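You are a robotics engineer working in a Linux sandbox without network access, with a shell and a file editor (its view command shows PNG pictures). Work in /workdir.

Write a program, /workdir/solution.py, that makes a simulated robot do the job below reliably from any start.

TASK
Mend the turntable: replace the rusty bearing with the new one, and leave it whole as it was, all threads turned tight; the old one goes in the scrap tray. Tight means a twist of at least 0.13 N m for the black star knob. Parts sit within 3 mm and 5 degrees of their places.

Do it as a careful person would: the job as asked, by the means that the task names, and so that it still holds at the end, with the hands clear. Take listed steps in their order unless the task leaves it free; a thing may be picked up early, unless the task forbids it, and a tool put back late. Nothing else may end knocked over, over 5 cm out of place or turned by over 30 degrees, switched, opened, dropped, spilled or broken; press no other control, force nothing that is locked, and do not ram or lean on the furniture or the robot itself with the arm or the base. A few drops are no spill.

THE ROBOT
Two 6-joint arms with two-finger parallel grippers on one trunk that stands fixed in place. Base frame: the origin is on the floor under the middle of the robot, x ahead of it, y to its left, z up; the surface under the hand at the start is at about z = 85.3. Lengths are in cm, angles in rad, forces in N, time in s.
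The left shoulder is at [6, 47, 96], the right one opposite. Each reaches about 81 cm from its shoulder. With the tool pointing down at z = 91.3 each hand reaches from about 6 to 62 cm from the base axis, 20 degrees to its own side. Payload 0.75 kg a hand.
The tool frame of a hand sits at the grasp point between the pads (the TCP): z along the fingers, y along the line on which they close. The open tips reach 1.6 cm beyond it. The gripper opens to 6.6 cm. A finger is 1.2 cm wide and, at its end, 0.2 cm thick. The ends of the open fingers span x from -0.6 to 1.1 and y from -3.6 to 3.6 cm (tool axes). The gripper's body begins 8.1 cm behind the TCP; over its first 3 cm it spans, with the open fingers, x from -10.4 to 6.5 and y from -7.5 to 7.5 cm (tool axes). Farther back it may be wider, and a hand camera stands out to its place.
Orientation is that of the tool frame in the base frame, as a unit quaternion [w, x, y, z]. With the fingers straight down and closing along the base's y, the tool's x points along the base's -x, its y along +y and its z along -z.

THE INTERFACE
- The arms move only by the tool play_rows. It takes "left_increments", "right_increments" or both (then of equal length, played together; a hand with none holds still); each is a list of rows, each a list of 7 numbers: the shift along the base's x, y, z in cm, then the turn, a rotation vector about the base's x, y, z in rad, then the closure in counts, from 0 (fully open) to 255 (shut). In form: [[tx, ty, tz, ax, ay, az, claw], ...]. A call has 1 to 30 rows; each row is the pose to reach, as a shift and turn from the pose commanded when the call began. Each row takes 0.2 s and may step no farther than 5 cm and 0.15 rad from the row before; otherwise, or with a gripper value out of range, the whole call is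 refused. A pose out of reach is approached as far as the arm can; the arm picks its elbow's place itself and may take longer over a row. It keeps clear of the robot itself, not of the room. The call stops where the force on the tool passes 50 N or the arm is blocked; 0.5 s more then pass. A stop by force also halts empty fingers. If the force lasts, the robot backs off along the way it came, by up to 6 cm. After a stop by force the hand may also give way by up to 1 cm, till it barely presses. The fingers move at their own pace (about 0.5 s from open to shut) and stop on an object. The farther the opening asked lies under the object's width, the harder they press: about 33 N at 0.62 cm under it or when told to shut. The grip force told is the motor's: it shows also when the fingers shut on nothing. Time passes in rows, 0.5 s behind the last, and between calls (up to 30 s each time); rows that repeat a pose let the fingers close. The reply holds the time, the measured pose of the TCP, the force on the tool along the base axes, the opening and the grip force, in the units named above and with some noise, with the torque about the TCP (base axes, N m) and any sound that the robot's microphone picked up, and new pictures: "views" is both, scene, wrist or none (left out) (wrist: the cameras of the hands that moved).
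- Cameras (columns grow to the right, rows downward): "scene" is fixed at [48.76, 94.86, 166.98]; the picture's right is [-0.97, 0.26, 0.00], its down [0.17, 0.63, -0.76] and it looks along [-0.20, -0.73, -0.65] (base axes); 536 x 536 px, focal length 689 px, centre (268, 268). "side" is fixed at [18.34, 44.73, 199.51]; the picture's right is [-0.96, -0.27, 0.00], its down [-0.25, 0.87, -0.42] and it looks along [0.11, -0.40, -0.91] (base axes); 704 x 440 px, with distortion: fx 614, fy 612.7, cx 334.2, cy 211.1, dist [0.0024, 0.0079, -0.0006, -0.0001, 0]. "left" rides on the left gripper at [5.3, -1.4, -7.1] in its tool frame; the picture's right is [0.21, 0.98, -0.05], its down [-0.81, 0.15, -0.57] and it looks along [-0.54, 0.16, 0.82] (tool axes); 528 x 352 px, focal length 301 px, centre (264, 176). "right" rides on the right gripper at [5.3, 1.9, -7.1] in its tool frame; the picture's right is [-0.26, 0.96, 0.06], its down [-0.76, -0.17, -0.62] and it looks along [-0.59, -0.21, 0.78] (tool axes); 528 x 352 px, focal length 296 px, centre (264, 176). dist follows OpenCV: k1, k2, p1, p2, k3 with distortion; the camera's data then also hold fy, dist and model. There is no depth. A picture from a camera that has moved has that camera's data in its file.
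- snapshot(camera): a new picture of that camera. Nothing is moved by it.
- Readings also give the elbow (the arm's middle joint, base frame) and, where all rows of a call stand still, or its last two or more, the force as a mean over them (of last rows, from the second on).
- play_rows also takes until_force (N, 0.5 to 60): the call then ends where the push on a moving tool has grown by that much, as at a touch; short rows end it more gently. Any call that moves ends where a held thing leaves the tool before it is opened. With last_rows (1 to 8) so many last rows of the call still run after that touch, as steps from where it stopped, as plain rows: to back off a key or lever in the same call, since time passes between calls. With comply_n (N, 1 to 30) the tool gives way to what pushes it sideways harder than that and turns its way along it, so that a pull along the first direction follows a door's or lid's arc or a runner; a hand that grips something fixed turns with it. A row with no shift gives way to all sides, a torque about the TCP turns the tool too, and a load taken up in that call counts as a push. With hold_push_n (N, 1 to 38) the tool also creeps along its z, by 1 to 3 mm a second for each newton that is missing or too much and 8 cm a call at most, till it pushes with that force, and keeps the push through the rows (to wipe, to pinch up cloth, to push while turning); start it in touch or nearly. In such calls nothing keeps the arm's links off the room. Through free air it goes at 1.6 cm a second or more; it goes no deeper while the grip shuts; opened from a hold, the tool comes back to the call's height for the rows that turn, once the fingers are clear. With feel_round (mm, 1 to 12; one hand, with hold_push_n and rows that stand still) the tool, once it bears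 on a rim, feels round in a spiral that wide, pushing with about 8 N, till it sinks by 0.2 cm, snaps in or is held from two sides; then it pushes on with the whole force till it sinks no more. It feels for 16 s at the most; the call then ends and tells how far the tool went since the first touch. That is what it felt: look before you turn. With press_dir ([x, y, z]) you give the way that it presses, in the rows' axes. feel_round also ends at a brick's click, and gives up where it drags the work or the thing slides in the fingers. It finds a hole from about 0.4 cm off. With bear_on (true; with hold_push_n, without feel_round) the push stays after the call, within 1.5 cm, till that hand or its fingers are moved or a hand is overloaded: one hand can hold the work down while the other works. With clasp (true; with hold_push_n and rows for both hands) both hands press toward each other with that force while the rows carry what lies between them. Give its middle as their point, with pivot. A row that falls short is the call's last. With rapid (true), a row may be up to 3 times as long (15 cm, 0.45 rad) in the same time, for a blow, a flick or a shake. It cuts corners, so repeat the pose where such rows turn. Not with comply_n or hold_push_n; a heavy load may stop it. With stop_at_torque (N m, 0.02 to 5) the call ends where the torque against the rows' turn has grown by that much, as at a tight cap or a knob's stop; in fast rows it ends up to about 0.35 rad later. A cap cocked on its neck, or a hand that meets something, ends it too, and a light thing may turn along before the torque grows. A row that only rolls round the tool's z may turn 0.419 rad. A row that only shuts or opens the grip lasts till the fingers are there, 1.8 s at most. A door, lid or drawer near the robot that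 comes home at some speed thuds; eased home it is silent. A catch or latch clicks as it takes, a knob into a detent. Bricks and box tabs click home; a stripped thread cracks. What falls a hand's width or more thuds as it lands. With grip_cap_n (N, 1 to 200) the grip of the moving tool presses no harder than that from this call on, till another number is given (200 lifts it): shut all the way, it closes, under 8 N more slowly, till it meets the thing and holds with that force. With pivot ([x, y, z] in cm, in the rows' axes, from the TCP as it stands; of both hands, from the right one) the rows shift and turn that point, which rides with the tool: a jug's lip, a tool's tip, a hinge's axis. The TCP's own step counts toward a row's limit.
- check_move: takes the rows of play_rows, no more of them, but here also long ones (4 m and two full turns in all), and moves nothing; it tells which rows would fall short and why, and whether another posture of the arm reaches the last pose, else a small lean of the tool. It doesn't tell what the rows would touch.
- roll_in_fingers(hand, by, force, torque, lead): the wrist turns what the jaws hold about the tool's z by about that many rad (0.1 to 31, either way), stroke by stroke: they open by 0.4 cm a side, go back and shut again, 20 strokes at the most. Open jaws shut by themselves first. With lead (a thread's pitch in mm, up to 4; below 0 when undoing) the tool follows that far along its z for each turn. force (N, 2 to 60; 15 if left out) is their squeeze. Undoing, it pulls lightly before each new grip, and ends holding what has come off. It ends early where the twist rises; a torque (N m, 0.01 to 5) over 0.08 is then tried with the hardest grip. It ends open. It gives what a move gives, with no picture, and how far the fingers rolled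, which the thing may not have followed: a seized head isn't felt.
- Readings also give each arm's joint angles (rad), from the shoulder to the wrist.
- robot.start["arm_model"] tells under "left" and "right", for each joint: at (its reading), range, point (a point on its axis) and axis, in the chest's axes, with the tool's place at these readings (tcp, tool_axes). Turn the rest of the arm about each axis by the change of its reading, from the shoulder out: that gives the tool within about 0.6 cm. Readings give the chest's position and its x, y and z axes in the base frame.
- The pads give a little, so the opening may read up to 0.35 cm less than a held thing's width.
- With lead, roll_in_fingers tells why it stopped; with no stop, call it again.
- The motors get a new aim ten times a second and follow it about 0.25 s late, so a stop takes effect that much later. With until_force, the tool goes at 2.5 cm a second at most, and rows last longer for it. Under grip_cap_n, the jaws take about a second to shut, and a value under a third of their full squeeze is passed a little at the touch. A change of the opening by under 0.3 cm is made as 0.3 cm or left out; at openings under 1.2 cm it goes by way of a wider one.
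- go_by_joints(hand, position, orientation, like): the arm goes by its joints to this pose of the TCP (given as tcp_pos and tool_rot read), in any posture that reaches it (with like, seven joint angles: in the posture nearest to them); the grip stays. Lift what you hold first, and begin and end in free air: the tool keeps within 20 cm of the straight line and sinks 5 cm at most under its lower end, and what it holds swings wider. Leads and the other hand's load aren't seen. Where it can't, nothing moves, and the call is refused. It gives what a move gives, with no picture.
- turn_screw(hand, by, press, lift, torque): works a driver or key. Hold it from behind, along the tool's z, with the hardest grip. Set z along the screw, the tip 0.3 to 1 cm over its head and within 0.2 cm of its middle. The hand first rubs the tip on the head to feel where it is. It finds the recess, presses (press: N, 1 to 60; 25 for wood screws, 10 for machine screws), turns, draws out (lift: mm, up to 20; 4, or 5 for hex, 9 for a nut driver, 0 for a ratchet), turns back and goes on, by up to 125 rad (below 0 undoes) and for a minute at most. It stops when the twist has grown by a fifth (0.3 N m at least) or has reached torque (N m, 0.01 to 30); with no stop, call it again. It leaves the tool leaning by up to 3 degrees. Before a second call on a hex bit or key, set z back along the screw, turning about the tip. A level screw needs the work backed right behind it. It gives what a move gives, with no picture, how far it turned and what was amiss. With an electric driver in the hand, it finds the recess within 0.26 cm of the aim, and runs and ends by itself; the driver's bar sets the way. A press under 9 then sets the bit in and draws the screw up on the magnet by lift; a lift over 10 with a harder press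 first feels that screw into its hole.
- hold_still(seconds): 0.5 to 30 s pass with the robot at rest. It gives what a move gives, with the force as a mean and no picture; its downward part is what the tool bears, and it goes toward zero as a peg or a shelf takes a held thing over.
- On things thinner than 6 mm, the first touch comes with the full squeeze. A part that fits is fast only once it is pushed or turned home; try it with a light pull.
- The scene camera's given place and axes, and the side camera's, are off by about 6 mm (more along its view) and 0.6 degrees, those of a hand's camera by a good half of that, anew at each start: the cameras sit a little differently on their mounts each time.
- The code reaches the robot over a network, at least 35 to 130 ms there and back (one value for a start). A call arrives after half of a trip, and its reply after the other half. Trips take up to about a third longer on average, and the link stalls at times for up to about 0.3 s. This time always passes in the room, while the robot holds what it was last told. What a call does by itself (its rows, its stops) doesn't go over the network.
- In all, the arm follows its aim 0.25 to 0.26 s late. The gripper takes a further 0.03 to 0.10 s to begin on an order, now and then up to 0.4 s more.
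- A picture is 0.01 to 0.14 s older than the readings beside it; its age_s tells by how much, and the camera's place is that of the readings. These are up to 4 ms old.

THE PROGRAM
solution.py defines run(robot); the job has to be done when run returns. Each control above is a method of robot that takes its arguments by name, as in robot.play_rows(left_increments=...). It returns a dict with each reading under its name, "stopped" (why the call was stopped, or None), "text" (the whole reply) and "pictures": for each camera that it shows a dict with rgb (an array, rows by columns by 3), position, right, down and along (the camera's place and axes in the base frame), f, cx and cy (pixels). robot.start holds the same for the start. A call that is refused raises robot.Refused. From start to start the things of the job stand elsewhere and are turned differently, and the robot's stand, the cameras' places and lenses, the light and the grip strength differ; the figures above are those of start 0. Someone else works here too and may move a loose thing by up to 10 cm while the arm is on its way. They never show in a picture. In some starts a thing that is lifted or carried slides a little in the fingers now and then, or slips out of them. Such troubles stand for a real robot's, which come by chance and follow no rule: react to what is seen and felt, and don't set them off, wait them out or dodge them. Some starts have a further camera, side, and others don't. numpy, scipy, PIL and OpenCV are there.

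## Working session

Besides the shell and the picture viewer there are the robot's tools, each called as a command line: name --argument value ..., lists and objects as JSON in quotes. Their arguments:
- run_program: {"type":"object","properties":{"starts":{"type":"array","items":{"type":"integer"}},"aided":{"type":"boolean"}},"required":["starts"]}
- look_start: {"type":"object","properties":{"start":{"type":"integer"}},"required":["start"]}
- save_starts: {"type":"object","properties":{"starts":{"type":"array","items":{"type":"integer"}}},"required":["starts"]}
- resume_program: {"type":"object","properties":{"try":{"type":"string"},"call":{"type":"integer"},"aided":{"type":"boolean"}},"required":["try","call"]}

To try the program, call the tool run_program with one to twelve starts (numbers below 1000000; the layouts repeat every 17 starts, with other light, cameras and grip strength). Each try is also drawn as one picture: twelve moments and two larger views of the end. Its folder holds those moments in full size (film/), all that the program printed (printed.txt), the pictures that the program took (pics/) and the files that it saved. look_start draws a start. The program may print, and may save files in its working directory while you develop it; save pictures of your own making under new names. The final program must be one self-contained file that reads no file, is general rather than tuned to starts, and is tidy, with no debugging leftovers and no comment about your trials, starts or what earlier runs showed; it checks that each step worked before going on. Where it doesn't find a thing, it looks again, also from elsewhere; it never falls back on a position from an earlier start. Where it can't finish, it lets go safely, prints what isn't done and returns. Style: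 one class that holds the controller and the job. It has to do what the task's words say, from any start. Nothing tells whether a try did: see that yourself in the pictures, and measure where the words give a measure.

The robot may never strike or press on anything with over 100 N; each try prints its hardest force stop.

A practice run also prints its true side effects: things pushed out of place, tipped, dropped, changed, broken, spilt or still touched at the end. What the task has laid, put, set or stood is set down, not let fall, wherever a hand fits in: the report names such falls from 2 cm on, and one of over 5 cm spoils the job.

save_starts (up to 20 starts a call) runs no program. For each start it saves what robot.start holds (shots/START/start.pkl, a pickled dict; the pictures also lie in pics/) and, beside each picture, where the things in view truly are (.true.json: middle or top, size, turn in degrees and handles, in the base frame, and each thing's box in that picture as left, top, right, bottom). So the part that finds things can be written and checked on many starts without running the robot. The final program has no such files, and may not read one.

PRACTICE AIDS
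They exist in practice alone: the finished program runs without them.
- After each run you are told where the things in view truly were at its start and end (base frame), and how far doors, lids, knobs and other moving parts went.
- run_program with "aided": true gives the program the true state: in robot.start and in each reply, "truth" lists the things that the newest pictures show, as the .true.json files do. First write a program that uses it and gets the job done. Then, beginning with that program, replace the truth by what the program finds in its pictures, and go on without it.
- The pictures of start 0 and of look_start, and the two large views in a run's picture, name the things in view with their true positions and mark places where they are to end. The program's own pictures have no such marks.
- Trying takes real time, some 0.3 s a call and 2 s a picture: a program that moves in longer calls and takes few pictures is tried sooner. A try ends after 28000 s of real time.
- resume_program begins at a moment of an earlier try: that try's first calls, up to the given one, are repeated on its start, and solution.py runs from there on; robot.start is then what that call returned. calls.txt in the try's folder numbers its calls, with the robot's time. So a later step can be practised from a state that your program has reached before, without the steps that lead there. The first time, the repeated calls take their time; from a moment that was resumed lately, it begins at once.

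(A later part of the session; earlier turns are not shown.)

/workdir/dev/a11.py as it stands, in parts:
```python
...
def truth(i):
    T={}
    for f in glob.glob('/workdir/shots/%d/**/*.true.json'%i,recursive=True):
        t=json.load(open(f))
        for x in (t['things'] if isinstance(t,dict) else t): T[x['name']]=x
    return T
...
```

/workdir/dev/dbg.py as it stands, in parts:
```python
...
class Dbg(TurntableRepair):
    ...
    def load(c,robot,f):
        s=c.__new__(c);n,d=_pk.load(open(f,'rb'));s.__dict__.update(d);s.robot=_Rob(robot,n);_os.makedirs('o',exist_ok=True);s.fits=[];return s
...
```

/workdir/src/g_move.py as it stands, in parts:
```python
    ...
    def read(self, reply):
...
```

```bash
cd /workdir && cat dev/dbg.py dev/lib.py dev/sub.py; echo ------; cat dev/x3.py; echo -----; cat dev/x5.py; ls dev
```

```text
import pickle as _pk, os as _os, traceback as _tb
np.set_printoptions(precision=2,suppress=True,linewidth=200)
_TN={'base':'turntable base','rusty bearing':'rusty bearing','new bearing':'new bearing','copper ring':'copper earth ring','disc':'aluminium turntable disc','cone':'centring cone','collar':'brass collar','knob':'black star knob','tray':'scrap tray'}
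_LOGF=open('dbg.txt','w')
def log(*a): print(*[round(float(x),3) if isinstance(x,(float,np.floating)) else x for x in a],file=_LOGF,flush=True)
class _Rob:
    def __init__(s,r,n=0): s._r=r;s.start=r.start;s.Refused=r.Refused;s.n=n;s.T={};s.last=r.start;s.note(r.start);s.calls=[]
    def note(s,o):
        t=o.get('truth')
        if t:
            for x in (t['things'] if isinstance(t,dict) else t): s.T[x['name']]=dict(x,n=s.n)
    def __getattr__(s,name):
        def f(**k):
            o=getattr(s._r,name)(**k);s.n+=1;s.note(o)
            if 'clock' in o: s.last=o
            s.calls.append((s.n,name,k,{a:b for a,b in o.items() if a!='pictures'}))
            ex=[l for l in o['text'].splitlines() if not l.startswith(('left_','right_','chest','clock','taken','stops so','left joints','right joints'))]
            if o.get('stopped') or ex: log('  !!',s.n,name,o.get('stopped'),ex)
            return o
        return f
class Dbg(TurntableRepair):
    def __init__(s,robot):
        super().__init__(_Rob(robot));_os.makedirs('o',exist_ok=True);s.nfit=0;s.fits=[]
    def tr(s,name):
        t=s.robot.T.get(_TN[name])
        return t and Record(p=np.r_[t['centre'][:2],t['foot_top_z'][0]],c=np.array(t['centre']),yaw=t['yaw'],tilt=t['tilt'],age=s.robot.n-t['n'])
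    def save(s,tag):
        _pk.dump((s.robot.n,{k:v for k,v in s.__dict__.items() if k not in('robot','fits')}),open('ck_%d.pkl'%s.robot.n,'wb'));log('== CK',s.robot.n,tag,'t',s.robot.last['clock'])
    @classmethod
    def load(c,robot,f):
        s=c.__new__(c);n,d=_pk.load(open(f,'rb'));s.__dict__.update(d);s.robot=_Rob(robot,n);_os.makedirs('o',exist_ok=True);s.fits=[];return s
    def fit(s,view,names,*a,**k):
        b=s.place(names[-1]).copy();pre=_pk.dumps({k:v for k,v in s.__dict__.items() if k in('state','covariance','frames','arms','known')})
        r=super().fit(view,names,*a,**k);s.nfit+=1;n=names[-1];t=n in _TN and s.tr(n)
        log(' fit',s.nfit,'@%d'%s.robot.n,view.camera,'+'.join(x[:6] for x in names) if len(names)<3 else 'stack',r,s.place(n),'d',s.place(n)-b,'tilt %.1f'%np.degrees(tilt(s.where(n))),*(['T',t.p,t.tilt,'age %d'%t.age] if t else []))
        im=cv2.resize(view.rgb[...,::-1],None,fx=2,fy=2,interpolation=cv2.INTER_CUBIC)
        for u in s.outline(view,names).pixels: cv2.circle(im,tuple(np.round((u*2+.5)*8).astype(int).tolist()),9,(0,255,0) if r else (0,0,255),-1,cv2.LINE_AA,3)
        cv2.imwrite('o/%03d.jpg'%s.nfit,im)
        post=_pk.dumps({k:v for k,v in s.__dict__.items() if k in('state','frames','arms','known')})
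        s.fits.append((s.nfit,names,r,pre,post,{k:v for k,v in view.__dict__.items() if k in('camera','rgb','pose','focal','centre','distortion')}))
        return r
    def finish(s):
        _pk.dump(s.robot.calls,open('calls.pkl','wb'));_pk.dump(s.fits,open('fits.pkl','wb'))
CK=None
def job(s): s.run()
def run(robot):
    s=Dbg.load(robot,'/workdir/runs/'+CK+'.pkl') if CK else Dbg(robot)
    try: job(s)
    except Exception: print(_tb.format_exc())
    s.finish()
import sys,pickle,glob,os,copy,time
exec(''.join(open(f).read() for f in sorted(glob.glob('/workdir/src/*.py'))))
np.set_printoptions(precision=2,suppress=True,linewidth=220)
def ck(f):
    s=TurntableRepair.__new__(TurntableRepair);s.__dict__.update(pickle.load(open(f,'rb'))[1]);return s
def fits(d,which=3):
    out={}
    for f in pickle.load(open(d+'/fits.pkl','rb')):
        s=TurntableRepair.__new__(TurntableRepair);s.__dict__.update(pickle.loads(f[which]));s.random=np.random.default_rng(0)
        v=Record(**f[5],grain={});v.tones=cv2.GaussianBlur(16*np.sqrt(v.rgb.astype(np.float32)+8),(0,0),.7)
        out[f[0]]=(s,v,f[1],f[2])
    return out
def escore(s,v,names,sig=1.0):
    o=s.outline(v,names)
    if len(o.points)<5: return 0
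    off,st=find_edges(v,o,4)
    return (np.exp(-off**2/2/sig**2)*np.minimum(st/8,1)).max(1).mean()
def over(s,v,names,k=3,size=None,c=None):
    im=cv2.resize((255*(v.rgb/255.)**.7).astype(np.uint8)[...,::-1],None,fx=k,fy=k,interpolation=cv2.INTER_CUBIC)
    P=s.outline(v,names).pixels
    for u in P: cv2.circle(im,tuple(np.round(((u+.5)*k-.5)*8).astype(int).tolist()),9,(0,255,0),-1,cv2.LINE_AA,3)
    if size:
        c=(P.mean(0) if c is None else c)*k;im=cv2.getRectSubPix(im,(size,size),(float(c[0]),float(c[1])))
    return im
def mont(ims,cols,f='/workdir/v/a.png'):
    ims=list(ims);h=max(i.shape[0] for i in ims);w=max(i.shape[1] for i in ims)
    ims=[np.pad(i,((0,h-i.shape[0]),(0,w-i.shape[1]),(0,0))) for i in ims];ims+=[ims[0]*0]*(-len(ims)%cols)
    cv2.imwrite(f,np.vstack([np.hstack(ims[i:i+cols]) for i in range(0,len(ims),cols)]))
def sub(f,a,b):
    f='/workdir/'+f;s=open(f).read();assert s.count(a)==1,(f,a,s.count(a));open(f,'w').write(s.replace(a,b))
def redef(f,name,new):
    import re
    f='/workdir/'+f;s=open(f).read();m=re.search(r'^( *)def %s\(.*?(?=^\1(def |# ----|@|class )|^ {0,3}\S|\Z)'%name,s,re.S|re.M)
    old=m.group(0);tail=old[len(old.rstrip('\n')):]
    open(f,'w').write(s.replace(old,new.strip('\n')+tail if new else ''))
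------
def see_stack(s,cam):
    names=[n for n in s.known if n=='base' or s.frames[n].parent=='base']
    v=s.look(cam);s.fit(v,names);return v
def carry_pose(s,hand,name,place,bearing):
    tool,part=s.where(hand),s.where(name)
    rotation=turn(unit(np.cross(part[:3,2],UP))*tilt(part))@tool[:3,:3]
    rotation=turn(UP*(bearing+np.pi/2-heading(rotation[:,1])))@rotation
    return pose(place-rotation@(inv(tool)@part)[:3,3],rotation)
def job(s):
    st=s.robot.start
    s.put_frame('base','bench',pose(s.tr('base').p*[1,1,0]+[.7,-.5,0]),[1.5,1.5,0,0,0,0])
    for n in STACK: s.put_frame(n,'base',pose(UP*SHAPES[n].seat),[.01,.01,0,0,0,0])
    s.known=['base']+STACK;R=s.known[:-1]
    for c in s.fixed_cameras: s.fit(make_view(c,st['pictures'][c]),R)
    for h in HANDS: s.fit(make_view(h,st['pictures'][h]),[h])
    for h,V in (('left',[(17,25,0,0)]),('right',[(22,20,.3,0),(18,13,.7,0)]),('left',[(11,19,0,-.7),(12,12,.5,0),(7,20,0.1,0)])):
        for b,z,l,a in V:
            k=s.place('base');az=s.bearing_from(h,k)+a
            s.move(h,tool_pose(k-level(az)*b+UP*z,az,l));v=s.look(h);s.fit(v,[h]);s.fit(v,R)
    best=[]
    for a in np.arange(0,60,5):
        s.put_frame('knob','base',pose(UP*12.4,turn(UP*np.radians(a))),[.02,.02,.15,0,0,.1]);o=s.outline(v,['knob'])
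        best.append((edge_match(v,o.pixels[None],o.normals,1.5).mean(),a))
    s.put_frame('knob','base',pose(UP*12.4,turn(UP*np.radians(max(best)[1]))),[.02,.02,.15,0,0,.1]);s.fit(v,['knob'],.2)
    s.save('cal');h='left';az=s.bearing_from(h,s.place('base'))
    for lean in np.arange(.1,.7,.05):
        if s.stretch(h,tool_pose(s.on_axis(15),az+np.pi/3,lean))<REACH: break
    log('lean',lean);s.knob_lean=lean
    for i in range(30):
        K=s.where('knob');yaw=heading(K[:3,0]);log('yaw',np.degrees(yaw)%60,s.tr('knob').yaw%60)
        a0=az-1.1+(yaw-(az-1.1))%(np.pi/3) if i==0 else az-1.047+wrapped(yaw-(az-1.047),np.pi/3)
        g=K[:3,3]+UP*1.45*s.scale;T=tool_pose(g,a0,lean)
        if i==0: s.move(h,shifted(T,UP*3))
        s.move(h,T,swing=.13);log('arrive',s.tip(h)-g);n=s.robot.n
        if norm(s.tip(h)-g)>.15: s.settle(h,T,.1,UP*.8+.3*level(az+1.57));log('settle',s.robot.n-n,s.tip(h)-g)
        s.set_fingers(h,0);log('grip',s.arms[h].width,s.tip(h)-g)
        d=az+1.047-a0
        E=shifted(swung(T,g,UP*d),UP*.04)
        s.move(h,E,touching=True);log('turned',np.degrees(d),s.arms[h].width,s.arms[h].twist,s.tip(h)-g,s.tr('knob').p,s.tr('base').p,s.tr('base').yaw)
        z=(inv(s.body('base'))@s.where('knob'))[2,3]
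        s.put_frame('knob','base',pose(UP*(z+.04),turn(UP*(a0+d))),[.02,.02,.08,0,0,.05])
        if z>12.85:
            z0=s.tip(h)[2];s.move(h,shifted(s.where(h),UP*.5),touching=True);log('pull',s.tip(h)[2]-z0,s.tr('knob').p,s.tr('base').p)
            if s.tip(h)[2]-z0>.25: break
            s.move(h,E,touching=True)
        s.set_fingers(h,5.6)
        if i%3==0: s.doubt('base',[.05,.05,0,0,0,0]);see_stack(s,h)
    s.frames['knob'].local[2,3]+=s.tip(h)[2]-z0
    s.save('free')
    k=s.place('base');nb=s.tr('new bearing').p;spots=[]
    for name in STACK[::-1]:
        r=SHAPES[name].solids[0][2]+1
        c=[k+[dx,dy,0] for dy in np.arange(17,50,1.) for dx in (-5,0,5,8)]
        c=[p for p in c if all(norm((p-q)[:2])>r+rq+2.5 for q,rq in spots+[(nb,3)]) and p[0]-r>k[0]-10][0];spots.append((c,r))
        if name!='knob':
            g=s.place(name)+UP*SHAPES[name].grip*s.scale;T=tool_pose(g,az,LEAN)
            s.travel(h,shifted(T,UP*3));s.doubt('base',[.1,.1,0,0,0,0]);see_stack(s,h);see_stack(s,'right')
            g=s.place(name)+UP*SHAPES[name].grip*s.scale;T=tool_pose(g,az,LEAN)
            s.move(h,T);log('arrive',s.tip(h)-g);n=s.robot.n
            s.settle(h,T,.05,UP*.8+.3*level(az+1.57));log('settle',s.robot.n-n,s.tip(h)-g)
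            s.set_fingers(h,0);log('grip',name,s.arms[h].width,s.tip(h)-g)
        s.hand_frame_to(name,h,[.1,.05,.1,.01,.03,.01])
        while s.place(name)[2]<s.on_axis(14)[2]:
            z=(inv(s.body('base'))@s.where(name))[2,3]+2.5
            s.move(h,carry_pose(s,h,name,s.on_axis(z),heading(s.where(h)[:3,1])-np.pi/2),step=.8,touching=True);log('lift',s.place(name)-s.on_axis(z),s.tr(name).p,s.tr(name).tilt,s.tr('base').p,s.tr('base').tilt)
        s.doubt('base',[.1,.1,0,0,0,0])
        for cam in HANDS: s.fit(see_stack(s,cam),[name],.3)
        b=s.bearing_from(h,c)
        s.travel(h,carry_pose(s,h,name,c+UP*1.5,b));log('over',s.place(name)-c)
        s.move(h,carry_pose(s,h,name,c-UP*.3,b),step=.5,touching=True);log('down',s.place(name)-c,s.tr(name).p)
        s.hand_frame_to(name,'bench',[0]*6);P=s.frames[name].local
        s.put_frame(name,'bench',pose(P[:3,3]*[1,1,0],turn(UP*heading(P[:3,0]))),[.2,.2,.01,0,0,.05]);s.set_fingers(h,6.6)
        s.move(h,shifted(s.where(h),UP*3.5),shifted(s.where(h),UP*9-8*level(b)));s.fit(s.look(h),[name],.3)
        s.move(h,tool_pose(c-level(b)*2+UP*9,b,0));s.fit(s.look(h),[name],.3)
        s.save('parked '+name)
    s.travel(h,tool_pose(k-level(az)*6+UP*13,az,.62));s.doubt('base',[.1,.1,0,0,0,0]);see_stack(s,h);see_stack(s,'right')
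    s.move(h,tool_pose(s.on_axis(13),az,.9));see_stack(s,h)
    s.move(h,tool_pose(s.on_axis(16),az,.1));see_stack(s,h)
    s.save('bare')
-----
def see_stack(s,cam):
    names=[n for n in s.known if n=='base' or s.frames[n].parent=='base']
    v=s.look(cam);s.fit(v,names);return v
def carry_pose(s,hand,name,place,bearing):
    tool,part=s.where(hand),s.where(name)
    rotation=turn(unit(np.cross(part[:3,2],UP))*tilt(part))@tool[:3,:3]
    rotation=turn(UP*(bearing+np.pi/2-heading(rotation[:,1])))@rotation
    return pose(place-rotation@(inv(tool)@part)[:3,3],rotation)
CK='010_start0/ck_183'
def job(s):
    h='left';name='rusty bearing';az=s.bearing_from(h,s.place('base'));arm=s.arms[h];B=np.array([level(az),level(az+np.pi/2),UP])
    for a in s.arms.values(): a.load=0;a.corrected=0
    def zz(): return (inv(s.body('base'))@s.where(name))[2,3]
    def go(z,tw=()):
        s.move(h,*[carry_pose(s,h,name,s.on_axis(z),az+t) for t in list(tw)+[0]],step=.5,touching=True)
        log('go %.1f'%z,arm.load,len(tw),B@(s.place(name)-s.on_axis(z)),np.round(B[:2]@s.where(name)[:3,2]*1e3),'F',np.round(B@s.robot.last['left_wrist_force']),s.tr(name).p[2],s.tr(name).tilt,s.tr('base').p)
    def grip():
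        s.doubt('base',[.2,.2,0,0,0,0]);see_stack(s,'right');see_stack(s,h)
        g=s.place(name)+UP*SHAPES[name].grip*s.scale;T=tool_pose(g,az,LEAN)
        s.move(h,T);s.settle(h,T,.05,UP*.8+.3*level(az+1.57))
        s.set_fingers(h,0);log('grip',arm.width,s.robot.last['left_grasp_force'],s.tip(h)-g,np.round(B@difference(s.where(h),T)[3:]*1e3))
        s.hand_frame_to(name,h,[.1,.05,.1,.01,.03,.01]);arm.load=1.5
    s.travel(h,tool_pose(s.place(name)+UP*3.5,az,LEAN));grip()
    go(zz()+.4,(.3,-.3));go(zz()+.4,(.3,-.3))
    for F in (3,5,7,9,11,13,15,17,19):
        if zz()>3.6: break
        arm.load=F;go(zz()+.15)
    for i in range(4): go(zz()+.5)
    for i in range(2): go(zz()+.5,(.3,-.3))
    arm.load=1.5;go(zz());go(zz()-.4);go(zz()-.4,(.3,-.3))
    arm.load=0;s.set_fingers(h,6.6);s.read(s.robot.hold_still(seconds=1));s.look('right');log('open',s.tr(name))
__pycache__
a1.py
a10.py
a11.py
a2.py
a3.py
a4.py
a5.py
a6.py
a7.py
a8.py
a9.py
ba.py
base.py
dbg.py
f1.py
f2.py
geo.py
kfit.py
kin.py
lib.py
sub.py
vis.py
vv.pkl
x1.py
x2.py
x3.py
x4.py
x5.py
x6.py
```

```bash
cd /workdir && cat dev/a11.py | head -40; ls shots/0 shots/0/pics; python3 - <<'E'
import json,glob
f=glob.glob('shots/0/**/*scene*.true.json',recursive=True)[0]
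d=json.load(open(f))
print(json.dumps(d)[:2500])
E
cat grid.py; nproc
```

```text
exec(open('/workdir/dev/lib.py').read())
import json
def truth(i):
    T={}
    for f in glob.glob('/workdir/shots/%d/**/*.true.json'%i,recursive=True):
        t=json.load(open(f))
        for x in (t['things'] if isinstance(t,dict) else t): T[x['name']]=x
    return T
if __name__=='__main__':
  for i in range(17):
    T=truth(i);s=TurntableRepair(Record(start=pickle.load(open('shots/%d/start.pkl'%i,'rb'))))
    k=np.r_[T['turntable base']['centre'][:2],T['turntable base']['foot_top_z'][0]];t=T['scrap tray'];c=np.r_[t['centre'][:2],k[2]];R=turn(UP*np.radians(t['yaw']));half=np.array(t['size'][:2])/2-.55
    best=(-9,0,0)
    f=np.vstack([box_corners((TIP[0]-h,TIP[0]+h),(o+3.1,-o-3.1),[z]) for z in np.linspace(1.55,-3.5,20) for h,o in [(np.interp(-z,[-1.55,3.5],[.48,2.3]),np.interp(-z,[-1.55,3.5],[.22,2.6]))]])
    for b in np.arange(-2,1,.1):
      for dx in (-1,0,1):
        for dy in (-1,-.5,0,.5,1):
          p=c+R@[dx,dy,.8];P=tool_pose(p,b,.62)
          if s.stretch('left',P)>57.5: continue
          q=carry(P,f);q=q[q[:,2]<k[2]+2.8];m=min((half-np.abs((q-c)@R)[:,:2]).min(),(half-.3-np.abs([dx,dy])-2.7).min());best=max(best,(m,b,dx,dy))
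    G=np.array([[x,y,k[2]] for x in np.arange(k[0]-7,k[0]+9) for y in np.arange(-25,25.)]);cl=np.minimum(norm(G-k,axis=1)-8,norm(np.maximum(np.abs((G-c)@R)[:,:2]-half-.55,0),axis=1))
    ok=np.array([max(s.stretch(h,tool_pose(g+UP*.5,s.bearing_from(h,g),.62)) for h in HANDS)<57.5 for g in G]);j=np.argmax(cl*ok)
    nb=np.r_[T['new bearing']['centre'][:2],k[2]+.5];q=s.joints_for('left',tool_pose(nb,s.bearing_from('left',nb),.62),np.array([.5,0,2,0,.4,0]))
    print(i,k[:2],'tray',c[:2],t['size'],t['yaw'],'direct',np.array(best),'spot',G[j,:2],'%.1f'%cl[j],'nb',nb[:2],'q5 %.2f'%q[4])
shots/0:
pics
start.pkl

shots/0/pics:
000_left.json
000_left.png
000_left.true.json
000_right.json
000_right.png
000_right.true.json
000_scene.json
000_scene.png
000_scene.true.json
000_side.json
000_side.png
000_side.true.json
{"time_s": 0.0, "things": [{"name": "turntable base", "centre": [45.3, 7.0, 92.3], "size": [15.7, 15.7, 14.1], "yaw": -89.0, "tilt": 0, "foot_top_z": [85.3, 99.3], "box": [109, 252, 202, 341]}, {"name": "new bearing", "centre": [42.5, 28.9, 86.1], "size": [5.5, 5.5, 1.7], "yaw": -52.0, "tilt": 0, "foot_top_z": [85.3, 86.9], "box": [177, 381, 214, 416]}, {"name": "aluminium turntable disc", "centre": [45.3, 7.0, 92.9], "size": [13.6, 13.6, 2.7], "yaw": -89.0, "tilt": 0, "foot_top_z": [91.6, 94.3], "box": [110, 251, 193, 309]}, {"name": "centring cone", "centre": [45.3, 7.0, 95.4], "size": [4.8, 4.8, 2.3], "yaw": -89.0, "tilt": 0, "foot_top_z": [94.3, 96.6], "box": [134, 254, 164, 278]}, {"name": "brass collar", "centre": [45.3, 7.0, 97.3], "size": [2.7, 2.7, 1.5], "yaw": -89.0, "tilt": 0, "foot_top_z": [96.6, 98.1], "box": [138, 248, 156, 263]}, {"name": "black star knob", "centre": [45.3, 7.0, 99.7], "size": [4.2, 3.6, 2.8], "yaw": 1.0, "tilt": 0, "foot_top_z": [98.3,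 101.2], "box": [131, 228, 159, 253]}, {"name": "scrap", "top": [41.7, -21.0, 85.6], "size": [12.0, 9.0], "yaw": -91.0}, {"name": "scrap tray", "centre": [41.7, -21.0, 86.6], "size": [12.6, 9.6, 2.7], "yaw": -91.0, "tilt": 0, "foot_top_z": [85.3, 87.9], "box": [125, 182, 181, 233]}]}
import sys,cv2,numpy as np
# usage: grid.py out cols scale files...
out,cols,k=sys.argv[1],int(sys.argv[2]),float(sys.argv[3])
ims=[cv2.imread(f) for f in sys.argv[4:]]
ims=[cv2.resize(i,None,fx=k,fy=k,interpolation=cv2.INTER_CUBIC if k>1 else cv2.INTER_AREA) for i in ims]
H=max(i.shape[0] for i in ims);W=max(i.shape[1] for i in ims)
rows=-(-len(ims)//cols);c=np.zeros((rows*H,cols*W,3),np.uint8)
for n,(i,f) in enumerate(zip(ims,sys.argv[4:])):
    cv2.putText(i,f.split('/')[-1][:-4],(3,14),0,.5,(0,255,255),1)
    c[n//cols*H:n//cols*H+i.shape[0],n%cols*W:n%cols*W+i.shape[1]]=i
cv2.imwrite(out,c)
2
```

View /workdir/start0/pics/000_scene.png

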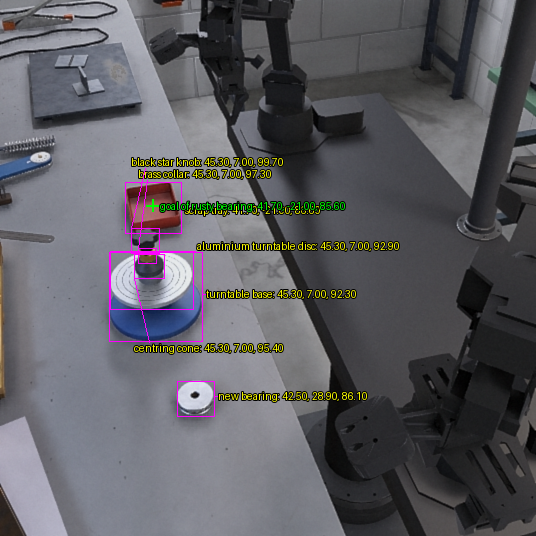

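```bash
cd /workdir && python3 grid.py v/a.png 5 0.62 $(for i in $(seq 0 19); do echo shots/$i/pics/000_scene.png; done) && python3 - <<'E'
exec(open('dev/a11.py').read().split("if __name__")[0])
for i in range(20):
    T=truth(i);b=T['turntable base'];s=b['size'][0]/15
    st=pickle.load(open('shots/%d/start.pkl'%i,'rb'))
    print(i,b['centre'][:2],b['foot_top_z'][0],'%.2f'%s,[(n[:6],round((T[n]['foot_top_z'][0]-b['foot_top_z'][0])/s,1)) for n in T if 'rusty' in n or 'copper' in n or 'knob' in n],T['new bearing']['centre'][:2],T.get('scrap tray',{}).get('centre',[0,0])[:2],list(st['pictures']),np.round(st['pictures']['scene']['position']))
E
```

```text
0 [45.3, 7.0] 85.3 1.05 [('black ', 12.4)] [42.5, 28.9] [41.7, -21.0] ['scene', 'right', 'left', 'side'] [ 49.  95. 167.]
1 [42.5, 11.1] 85.0 0.94 [('black ', 12.6)] [36.3, 27.8] [48.3, -13.5] ['scene', 'right', 'left', 'side'] [ 44. -56. 160.]
2 [46.7, 9.0] 84.3 0.93 [('black ', 12.3)] [42.0, 25.3] [48.8, -13.5] ['scene', 'right', 'left', 'side'] [ 87.  79. 171.]
3 [47.2, 8.6] 84.6 1.02 [('black ', 12.4)] [38.9, 27.2] [52.0, -17.9] ['scene', 'right', 'left', 'side'] [119. -38. 185.]
4 [37.8, 13.5] 84.9 1.06 [('black ', 12.3)] [33.5, 31.5] [34.4, -3.1] ['scene', 'right', 'left', 'side'] [104.   2. 153.]
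5 [46.6, 7.1] 84.0 0.99 [('black ', 12.4)] [43.2, 22.7] [40.7, -14.2] ['scene', 'right', 'left', 'side'] [ 57. -50. 158.]
6 [40.5, 10.3] 84.7 1.00 [('black ', 12.4)] [33.8, 36.9] [36.6, -15.1] ['scene', 'right', 'left', 'side'] [ 54.  72. 157.]
7 [45.4, 13.5] 85.0 1.00 [('black ', 12.4)] [42.1, 36.7] [40.0, -7.4] ['scene', 'right', 'left', 'side'] [ 89.  55. 145.]
8 [47.3, 8.8] 84.3 0.97 [('black ', 12.3)] [41.3, 25.9] [41.3, -10.0] ['scene', 'right', 'left', 'side'] [104. -44. 178.]
9 [43.7, 6.1] 84.7 1.06 [('black ', 12.5)] [42.8, 19.2] [36.9, -19.8] ['scene', 'right', 'left', 'side'] [ 64. -55. 155.]
10 [39.1, 16.4] 85.1 1.01 [('black ', 12.4), ('rusty ', -2.8)] [33.5, 32.7] [0, 0] ['scene', 'right', 'left', 'side'] [ 85. -41. 171.]
11 [45.7, 7.5] 84.5 1.03 [('black ', 12.4)] [37.4, 28.5] [51.5, -20.7] ['scene', 'right', 'left', 'side'] [ 60. -49. 170.]
12 [43.2, 13.2] 85.4 0.97 [('black ', 12.3)] [35.5, 30.5] [37.1, -13.9] ['scene', 'right', 'left', 'side'] [ 89. -45. 163.]
13 [47.9, 14.1] 85.4 1.07 [('black ', 12.5)] [41.8, 32.4] [48.8, -14.0] ['scene', 'right', 'left', 'side'] [109. -16. 147.]
14 [40.8, 16.0] 85.6 0.99 [('black ', 12.3)] [37.1, 33.2] [44.6, -9.2] ['scene', 'right', 'left', 'side'] [ 21. -65. 174.]
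15 [45.5, 7.1] 85.9 0.95 [('black ', 12.4)] [42.4, 25.5] [40.7, -9.1] ['scene', 'right', 'left', 'side'] [ 67.  48. 162.]
16 [38.9, 15.0] 85.6 1.05 [('black ', 12.5)] [34.9, 31.1] [38.7, -18.1] ['scene', 'right', 'left', 'side'] [100.  -1. 153.]
17 [45.3, 7.0] 85.3 1.05 [('black ', 12.4)] [42.5, 28.9] [41.7, -21.0] ['scene', 'right', 'left', 'side'] [ 30. -87. 184.]
18 [42.5, 11.1] 85.0 0.94 [('black ', 12.6)] [36.3, 27.8] [48.3, -13.5] ['scene', 'right', 'left', 'side'] [ 95.  44. 145.]
19 [46.7, 9.0] 84.3 0.93 [('black ', 12.3)] [42.0, 25.3] [48.8, -13.5] ['scene', 'right', 'left', 'side'] [ 61. -52. 157.]
```

View /workdir/v/a.png

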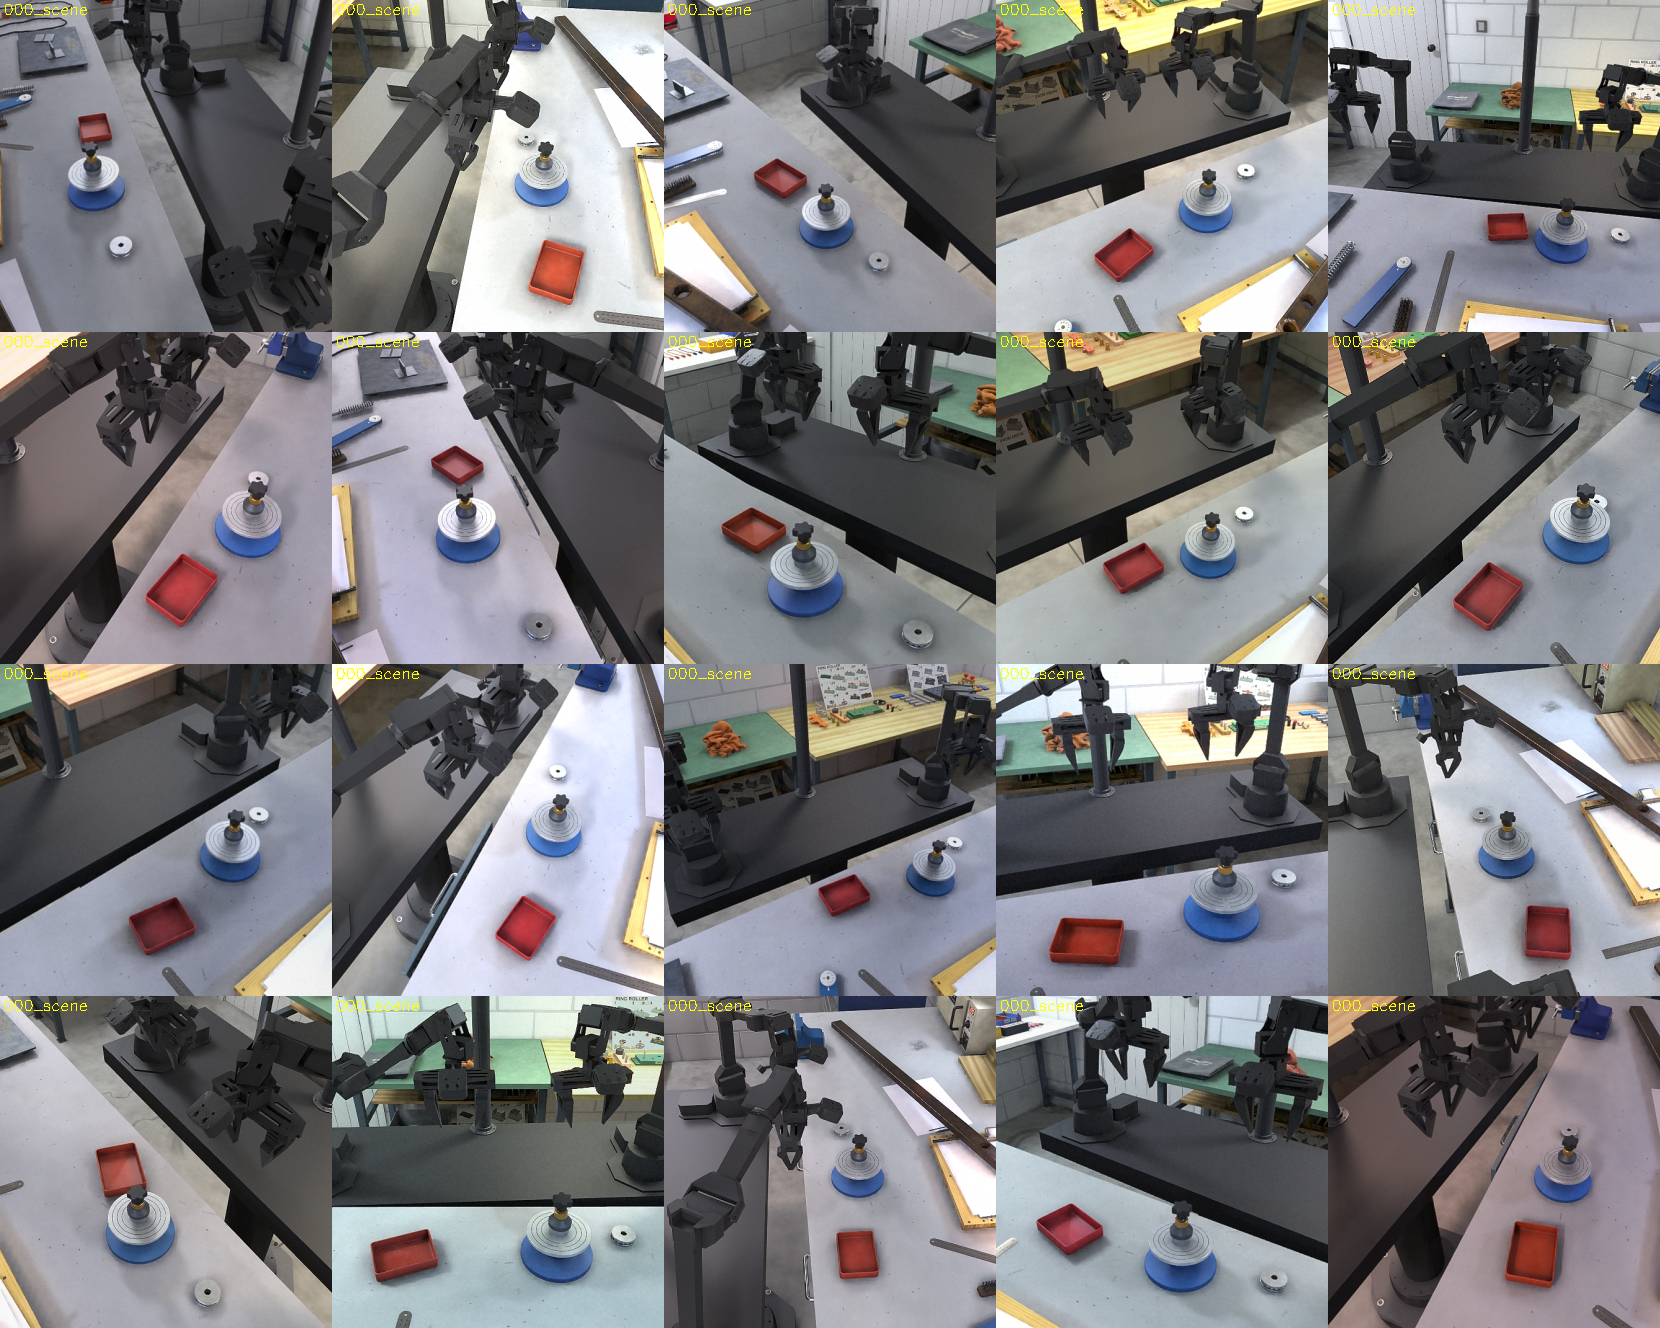

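```bash
cd /workdir && python3 - <<'E'
exec(open('dev/a11.py').read().split("if __name__")[0])
for n,x in truth(10).items(): print(x)
names=set()
for i in range(20): names|=set(truth(i))
print(names)
E
ls runs; ls runs/010_start0; head -c 1500 runs/010_start0/calls.txt
```

```text
{'name': 'turntable base', 'centre': [39.1, 16.4, 91.9], 'size': [15.2, 15.2, 13.5], 'yaw': -89.0, 'tilt': 0, 'foot_top_z': [85.1, 98.7], 'box': [147, 0, 191, 100]}
{'name': 'new bearing', 'centre': [33.5, 32.7, 85.9], 'size': [5.3, 5.3, 1.6], 'yaw': -111.0, 'tilt': 0, 'foot_top_z': [85.1, 86.8], 'box': [260, 0, 318, 34]}
{'name': 'aluminium turntable disc', 'centre': [39.1, 16.4, 92.5], 'size': [13.1, 13.1, 2.6], 'yaw': -89.0, 'tilt': 0, 'foot_top_z': [91.2, 93.8], 'box': [0, 0, 168, 122]}
{'name': 'centring cone', 'centre': [39.1, 16.4, 94.9], 'size': [4.6, 4.6, 2.2], 'yaw': -89.0, 'tilt': 0, 'foot_top_z': [93.8, 96.1], 'box': [31, 22, 104, 90]}
{'name': 'brass collar', 'centre': [39.1, 16.4, 96.8], 'size': [2.6, 2.6, 1.4], 'yaw': -89.0, 'tilt': 0, 'foot_top_z': [96.1, 97.5], 'box': [29, 45, 78, 83]}
{'name': 'black star knob', 'centre': [39.1, 16.4, 99.1], 'size': [4.0, 3.5, 2.7], 'yaw': -27.0, 'tilt': 0, 'foot_top_z': [97.7, 100.4], 'box': [0, 48, 69, 116]}
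{'name': 'scrap', 'top': [44.5, -9.4, 85.5], 'size': [11.6, 8.8], 'yaw': -101.0}
{'name': 'tacked tee joint', 'centre': [43.6, -66.6, 89.7], 'size': [7.3, 7.3, 4.4], 'yaw': -81.0, 'tilt': 0, 'foot_top_z': [87.5, 91.9]}
{'name': 'pen cap', 'centre': [66.0, 27.9, 89.1], 'size': [1.1, 0.9, 3.4], 'yaw': 94.0, 'tilt': 90, 'foot_top_z': [88.4, 89.9], 'box': [199, 244, 207, 266]}
{'name': 'steel welding plate', 'centre': [44.8, -74.5, 86.3], 'size': [37.6, 29.2, 2.3], 'yaw': -89.0, 'tilt': 0, 'foot_top_z': [85.1, 87.5]}
{'name': 'rusty pry bar', 'centre': [66.0, 58.3, 89.7], 'size': [118.2, 12.1, 8.1], 'yaw': -69.0, 'tilt': 3, 'foot_top_z': [82.3, 97.0], 'box': [71, 222, 528, 352]}
{'name': 'first bench drawer', 'centre': [38.8, 41.2, 71.2], 'handles': [[21.2, 40.9, 72.7], [21.2, 40.9, 72.7]], 'moves': 'slides', 'axis': [-1.0, -0.02, 0.0], 'now': 0.0, 'shut_open': [0.0, 36.0]}
{'name': 'fineliner pen', 'centre': [70.9, 28.1, 89.2], 'size': [0.9, 0.9, 11.5], 'yaw': 94.0, 'tilt': 90, 'foot_top_z': [88.6, 89.9], 'box': [199, 264, 205, 283]}
{'centring cone', 'aluminium turntable disc', 'tacked tee joint', 'first bench drawer', 'scrap', 'blue leg of the angle gauge', 'black star knob', 'chipping hammer', 'scrap tray', 'second bench drawer', 'rusty pry bar', 'pen cap', 'fineliner pen', 'angle gauge', 'brass collar', 'new bearing', 'turntable base', 'steel welding plate'}
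002_start1
003_start0
004_start13
004_start2
004_start4
004_start5
004_start7
005_start0
005_start5
006_start7
007_start7
008_start0
009_start0
010_start0
011_start0
012_start0
013_start0
014_start0
calls.pkl
calls.txt
ck_100.pkl
ck_118.pkl
ck_12.pkl
ck_138.pkl
ck_160.pkl
ck_183.pkl
ck_409.pkl
ck_416.pkl
ck_90.pkl
dbg.txt
film
film.png
fits.pkl
o
pics
printed.txt
solution.py
1 5.7 s play_rows
2 5.7 s snapshot
3 9.1 s play_rows
4 9.2 s snapshot
5 11.3 s play_rows
6 11.4 s snapshot
7 14.0 s play_rows
8 14.1 s snapshot
9 17.1 s play_rows
10 17.2 s snapshot
11 19.2 s play_rows
12 19.3 s snapshot
13 21.7 s play_rows
14 22.9 s play_rows
15 24.3 s play_rows
16 28.1 s play_rows
17 30.3 s play_rows
18 30.4 s snapshot
19 35.1 s play_rows
20 36.9 s play_rows
21 38.5 s play_rows
22 40.3 s play_rows
23 41.7 s play_rows
24 47.3 s play_rows
25 49.1 s play_rows
26 53.3 s play_rows
27 54.8 s play_rows
28 60.4 s play_rows
29 62.6 s play_rows
30 66.9 s play_rows
31 68.2 s play_rows
32 73.9 s play_rows
33 75.9 s play_rows
34 76.0 s snapshot
35 80.4 s play_rows
36 81.8 s play_rows
37 87.4 s play_rows
38 89.7 s play_rows
39 93.9 s play_rows
40 95.3 s play_rows
41 101.0 s play_rows
42 102.8 s play_rows
43 107.0 s play_rows
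44 108.4 s play_rows
45 114.0 s play_rows
46 116.3 s play_rows
47 116.4 s snapshot
48 121.0 s play_rows
49 122.4 s play_rows
50 128.0 s play_rows
51 129.8 s play_rows
52 134.1 s play_rows
53 135.5 s play_rows
54 141.1 s play_rows
55 142.9 s play_rows
56 147.2 s play_rows
57 148.6 s play_rows
58 154.2 s play_rows
59 155.2 s play_rows
60 156.2 s play_rows
61 157.6 s play_rows
62 157.7 s snapshot
63 162.1 s play_rows
64 163.7 s play_rows
65 165.3 s play_rows
66 167.1 s play_rows
67 168.9 s play_rows
68 170.3 s play_rows
69 176.0 s play_rows
70 177.0 s play_rows
71 178.0 s play_rows
72 179.4 s play_rows
73 183.6 s play_rows
74 185.2 s play_rows
75 186.6 
```

```bash
cd /workdir && grep -n "CK\|grip\|lift\| fit" runs/010_start0/dbg.txt | sed -n 30,110p | cut -c1-190; tail -25 runs/014_start0/dbg.txt | cut -c1-200
```

```text
58:grip 3.53 [-0.03 -0.04 -0.05]
62:grip 3.53 [-0.   -0.04  0.09]
65: fit 21 @62 left stack 0.929 [45.39  6.41 98.85] d [-0.01 -0.    0.  ] tilt 0.0 T [45.3  7.  98.7] 0 age 0
69:grip 3.53 [ 0.03  0.05 -0.02]
75:grip 3.53 [-0.01 -0.02 -0.  ]
80:grip 3.53 [ 0.04 -0.02  0.13]
83: fit 22 @86 left stack 0.916 [45.4   6.41 98.98] d [ 0.01 -0.    0.  ] tilt 0.0 T [45.3  6.9 98.9] 0 age 0
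86:grip 3.53 [ 0.01  0.02 -0.02]
89:== CK 90 free t 223.8
90:lift [-0.03 -0.04 -0.11] [ 45.2   6.7 101.9] 1 [45.3  6.9 85.3] 0
91: fit 23 @92 left stack 0.919 [45.4   6.43 96.62] d [-0.02  0.02 -0.  ] tilt 0.0 T [45.3  6.9 96.6] 0 age 0
92: fit 24 @92 left knob 0.95 [ 45.38   6.26 101.96] d [-0.01 -0.11 -0.07] tilt 0.6 T [ 45.2   6.7 101.9] 1 age 0
93: fit 25 @93 right stack 0.902 [45.43  6.42 96.63] d [ 0.03 -0.01  0.01] tilt 0.0 T [45.3  6.9 96.6] 0 age 0
94: fit 26 @93 right knob 0.716 [ 45.4    6.25 101.96] d [-0.    0.   -0.02] tilt 0.6 T [ 45.2   6.7 101.9] 1 age 0
97: fit 27 @98 left knob 0.906 [50.53 23.34 85.32] d [ 0.01  0.   -0.02] tilt 0.0 T [50.3 23.9 85.3] 0 age 0
98: fit 28 @100 left knob 0.974 [50.54 23.34 85.32] d [ 0.01 -0.   -0.01] tilt 0.0 T [50.3 23.9 85.3] 0 age 0
99:== CK 100 parked knob t 237.7
100: fit 29 @102 left stack 0.852 [45.44  6.39 96.6 ] d [ 0.02 -0.02 -0.01] tilt 0.0 T [45.3  6.9 96.6] 0 age 0
101: fit 30 @103 right stack 0.913 [45.43  6.39 96.6 ] d [-0.01  0.   -0.  ] tilt 0.0 T [45.3  6.9 96.6] 0 age 0
104:grip collar 2.56 [-0.05 -0.04 -0.02]
105:lift [-0.01  0.02 -0.22] [45.2  6.9 99. ] 1 [45.3  6.9 85.3] 0
106:lift [-0.   -0.06 -0.33] [ 45.2   6.8 101.3] 1 [45.3  6.9 85.3] 0
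107: fit 31 @110 left stack 0.827 [45.44  6.42 94.3 ] d [0.02 0.02 0.  ] tilt 0.0 T [45.3  6.9 94.3] 0 age 0
108: fit 32 @110 left collar 0.871 [ 45.42   6.28 101.27] d [-0.   -0.04 -0.01] tilt 0.7 T [ 45.2   6.8 101.3] 1 age 0
109: fit 33 @111 right stack 0.899 [45.43  6.4  94.3 ] d [-0.01 -0.01  0.  ] tilt 0.0 T [45.3  6.9 94.3] 0 age 0
110: fit 34 @111 right collar 1.0 [ 45.37   6.31 101.29] d [-0.04  0.03  0.02] tilt 0.9 T [ 45.2   6.8 101.3] 1 age 0
113: fit 35 @116 left collar 0.811 [50.45 30.4  85.29] d [ 0.01  0.01 -0.01] tilt 0.0 T [50.2 31.  85.3] 0 age 0
114: fit 36 @118 left collar 0.943 [50.46 30.39 85.29] d [ 0.01 -0.   -0.  ] tilt 0.0 T [50.2 31.  85.3] 0 age 0
115:== CK 118 parked collar t 263.8
116: fit 37 @120 left stack 0.894 [45.4   6.38 94.28] d [-0.03 -0.02  0.  ] tilt 0.0 T [45.3  6.9 94.3] 0 age 0
117: fit 38 @121 right stack 0.933 [45.42  6.38 94.29] d [ 0.01 -0.    0.01] tilt 0.0 T [45.3  6.9 94.3] 0 age 0
120:grip cone 4.64 [-0.02 -0.02 -0.04]
121:lift [-0.04  0.08 -0.94] [45.3  6.9 95.9] 1 [45.3  7.  85.3] 0
122:lift [-0.04  0.07 -0.95] [45.3  6.9 97.6] 1 [45.3  7.  85.3] 0
123:lift [-0.08  0.13 -0.57] [45.2  7.  99.6] 1 [45.3  7.  85.3] 0
124:lift [-0.1   0.06 -0.72] [ 45.1   6.9 101.5] 1 [45.3  7.  85.3] 0
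125: fit 39 @130 left stack 0.827 [45.43  6.4  91.57] d [0.02 0.02 0.  ] tilt 0.0 T [45.3  7.  91.6] 0 age 0
126: fit 40 @130 left cone 0.785 [ 45.31   6.41 101.56] d [ 0.01 -0.02 -0.01] tilt 1.2 T [ 45.1   6.9 101.5] 1 age 0
127: fit 41 @131 right stack 0.915 [45.4   6.4  91.57] d [-0.02  0.01  0.  ] tilt 0.0 T [45.3  7.  91.6] 0 age 0
128: fit 42 @131 right cone 0.778 [ 45.3    6.41 101.55] d [-0.  0. -0.] tilt 1.2 T [ 45.1   6.9 101.5] 1 age 0
131: fit 43 @136 left cone 0.96 [45.59 37.5  85.29] d [ 0.04  0.04 -0.01] tilt 0.0 T [45.2 38.  85.3] 0 age 0
132: fit 44 @138 left cone 0.781 [45.59 37.5  85.29] d [0.   0.01 0.  ] tilt 0.0 T [45.2 38.  85.3] 0 age 0
133:== CK 138 parked cone t 294.3
134: fit 45 @140 left stack 0.809 [45.37  6.35 91.56] d [-0.03 -0.03  0.  ] tilt 0.0 T [45.3  7.  91.6] 0 age 0
135: fit 46 @141 right stack 0.917 [45.4   6.38 91.56] d [ 0.03  0.03 -0.  ] tilt 0.0 T [45.3  7.  91.6] 0 age 0
138:grip disc 4.03 [-0.   -0.03  0.04]
139:lift [-0.06  0.1  -1.12] [45.3  7.  93. ] 0 [45.3  7.  85.3] 0
140:lift [-0.08  0.1  -1.08] [45.2  7.  94.5] 0 [45.3  7.  85.3] 0
141:lift [-0.06  0.14 -1.19] [45.3  7.  96. ] 0 [45.3  7.  85.3] 0
142:lift [-0.05  0.12 -1.12] [45.2  7.  97.4] 0 [45.3  7.  85.3] 0
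143:lift [-0.14  0.15 -1.08] [45.1  7.  98.9] 1 [45.3  7.  85.3] 0
144:lift [-0.14  0.14 -1.13] [ 45.1   7.  100.5] 0 [45.3  7.  85.3] 0
145: fit 47 @152 left stack None [45.4   6.37 90.1 ] d [0. 0. 0.] tilt 0.0
146: fit 48 @152 left disc 0.725 [ 45.31   6.44 100.49] d [ 0.05 -0.07 -0.03] tilt 0.2 T [ 45.1   7.  100.5] 0 age 0
147: fit 49 @153 right stack 0.919 [45.4   6.38 90.1 ] d [-0.  0. -0.] tilt 0.0 T [45.3  7.  90.1] 0 age 0
148: fit 50 @153 right disc 0.739 [ 45.31   6.45 100.57] d [-0.01  0.    0.07] tilt 0.0 T [ 45.1   7.  100.5] 0 age 0
151: fit 51 @158 left disc 0.934 [53.49 48.48 85.32] d [-0.01  0.02 -0.  ] tilt 0.0 T [53.  49.  85.3] 0 age 0
152: fit 52 @160 left disc 0.91 [53.49 48.47 85.32] d [ 0.01 -0.    0.01] tilt 0.0 T [53.  49.  85.3] 0 age 0
153:== CK 160 parked disc t 329.2
154: fit 53 @162 left stack 0.624 [45.38  6.34 90.13] d [-0.01 -0.04 -0.  ] tilt 0.0 T [45.3  7.  90.1] 0 age 0
155: fit 54 @163 right stack 0.914 [45.39  6.38 90.12] d [ 0.01  0.04 -0.01] tilt 0.0 T [45.3  7.  90.1] 0 age 0
158:grip copper ring 4.43 [-0.03 -0.04 -0.01]
159:lift [ 0.01  0.11 -0.75] [45.3  7.  91.9] 1 [45.3  7.  85.3] 0
160:lift [ 0.04  0.1  -0.69] [45.3  7.  93.8] 1 [45.3  7.  85.3] 0
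161:lift [ 0.02  0.06 -0.61] [45.2  7.  95.9] 1 [45.3  7.  85.3] 0
162:lift [ 0.06  0.09 -0.69] [45.2  7.  97.7] 1 [45.3  7.  85.3] 0
163:lift [-0.06  0.13 -0.73] [45.1  7.  99.6] 1 [45.3  7.  85.3] 0
164:lift [-0.06  0.13 -0.73] [ 45.1   7.  101.5] 1 [45.3  7.  85.3] 0
165: fit 55 @175 left base+rusty  1.0 [45.4   6.39 88.45] d [ 0.01  0.01 -0.  ] tilt 0.0 T [45.3  7.  88.4] 0 age 0
166: fit 56 @175 left copper 0.911 [ 45.35   6.47 101.55] d [ 0.01 -0.03 -0.03] tilt 1.9 T [ 45.1   7.  101.5] 1 age 0
167: fit 57 @176 right base+rusty  0.858 [45.39  6.38 88.45] d [-0.01 -0.01 -0.  ] tilt 0.0 T [45.3  7.  88.4] 0 age 0
168: fit 58 @176 right copper 0.898 [ 45.35   6.47 101.54] d [ 0.   -0.   -0.01] tilt 1.9 T [ 45.1   7.  101.5] 1 age 0
171: fit 59 @181 left copper 0.891 [40.71 45.46 85.3 ] d [ 0.01 -0.01 -0.02] tilt 0.0 T [40.2 45.9 85.3] 0 age 0
172: fit 60 @183 left copper 0.953 [40.69 45.45 85.31] d [-0.02 -0.01  0.  ] tilt 0.0 T [40.2 45.9 85.3] 0 age 0
173:== CK 183 parked copper ring t 366.9
174: fit 61 @185 left base+rusty  0.639 [45.42  6.36 88.44] d [ 0.03 -0.01  0.  ] tilt 0.0 T [45.3  7.  88.4] 0 age 0
175: fit 62 @186 right base+rusty  0.877 [45.4   6.38 88.44] d [-0.02  0.01 -0.01] tilt 0.0 T [45.3  7.  88.4] 0 age 0
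178:grip rusty bearing 5.24 [-0.04 -0.    0.  ]
179:lift [-0.41  0.49 -2.6 ] [44.9  7.4 88.4] 1 [44.9  7.4 85.3] 0
180:lift [-0.42  0.5  -2.6 ] [44.9  7.4 88.4] 1 [44.9  7.4 85.3] 0
181:lift [-0.42  0.49 -2.61] [44.9  7.4 88.4] 1 [44.9  7.4 85.3] 0
dF [-5.7 -6.  -4.2 -3.8 -2.1 -2.9 -1.6 -3.6 -4.4 -7.5]
[[-10.51 -12.56  -5.36 -10.58 -10.06  -2.79  -9.72 -14.66 -10.67 -20.28]
 [ -5.08  -1.94  -5.07   4.08   2.58  -8.58   4.29   1.57  -4.09  -1.22]
 [ -3.84  -7.5   -8.51 -14.48 -14.18   0.97  -5.04 -12.54  -5.1  -10.23]]
mean [212.58  35.42 710.93]
free lag/lever [[ 0.62  0.57  0.07  0.08  0.12  0.15  0.59  0.61  0.63  0.18]
 [ 0.55  0.66  0.69  0.66  0.57  0.05  0.16  0.09  0.13  0.04]
 [-0.54 -0.83 -1.27 -0.76 -0.72  0.6   0.28  0.05 -0.23  0.22]]
14 [ 0.12  0.   -0.37] -23.5 [45.3  6.9 85.3] 0
16 [ 0.32 -0.11 -0.11] -21.7 [45.5  6.8 85.3] 0
18 [ 0.37 -0.12 -0.09] -20.6 [45.6  6.8 85.3] 0
20 [ 0.57 -0.25  0.19] -23.2 [45.8  6.7 85.3] 0
```

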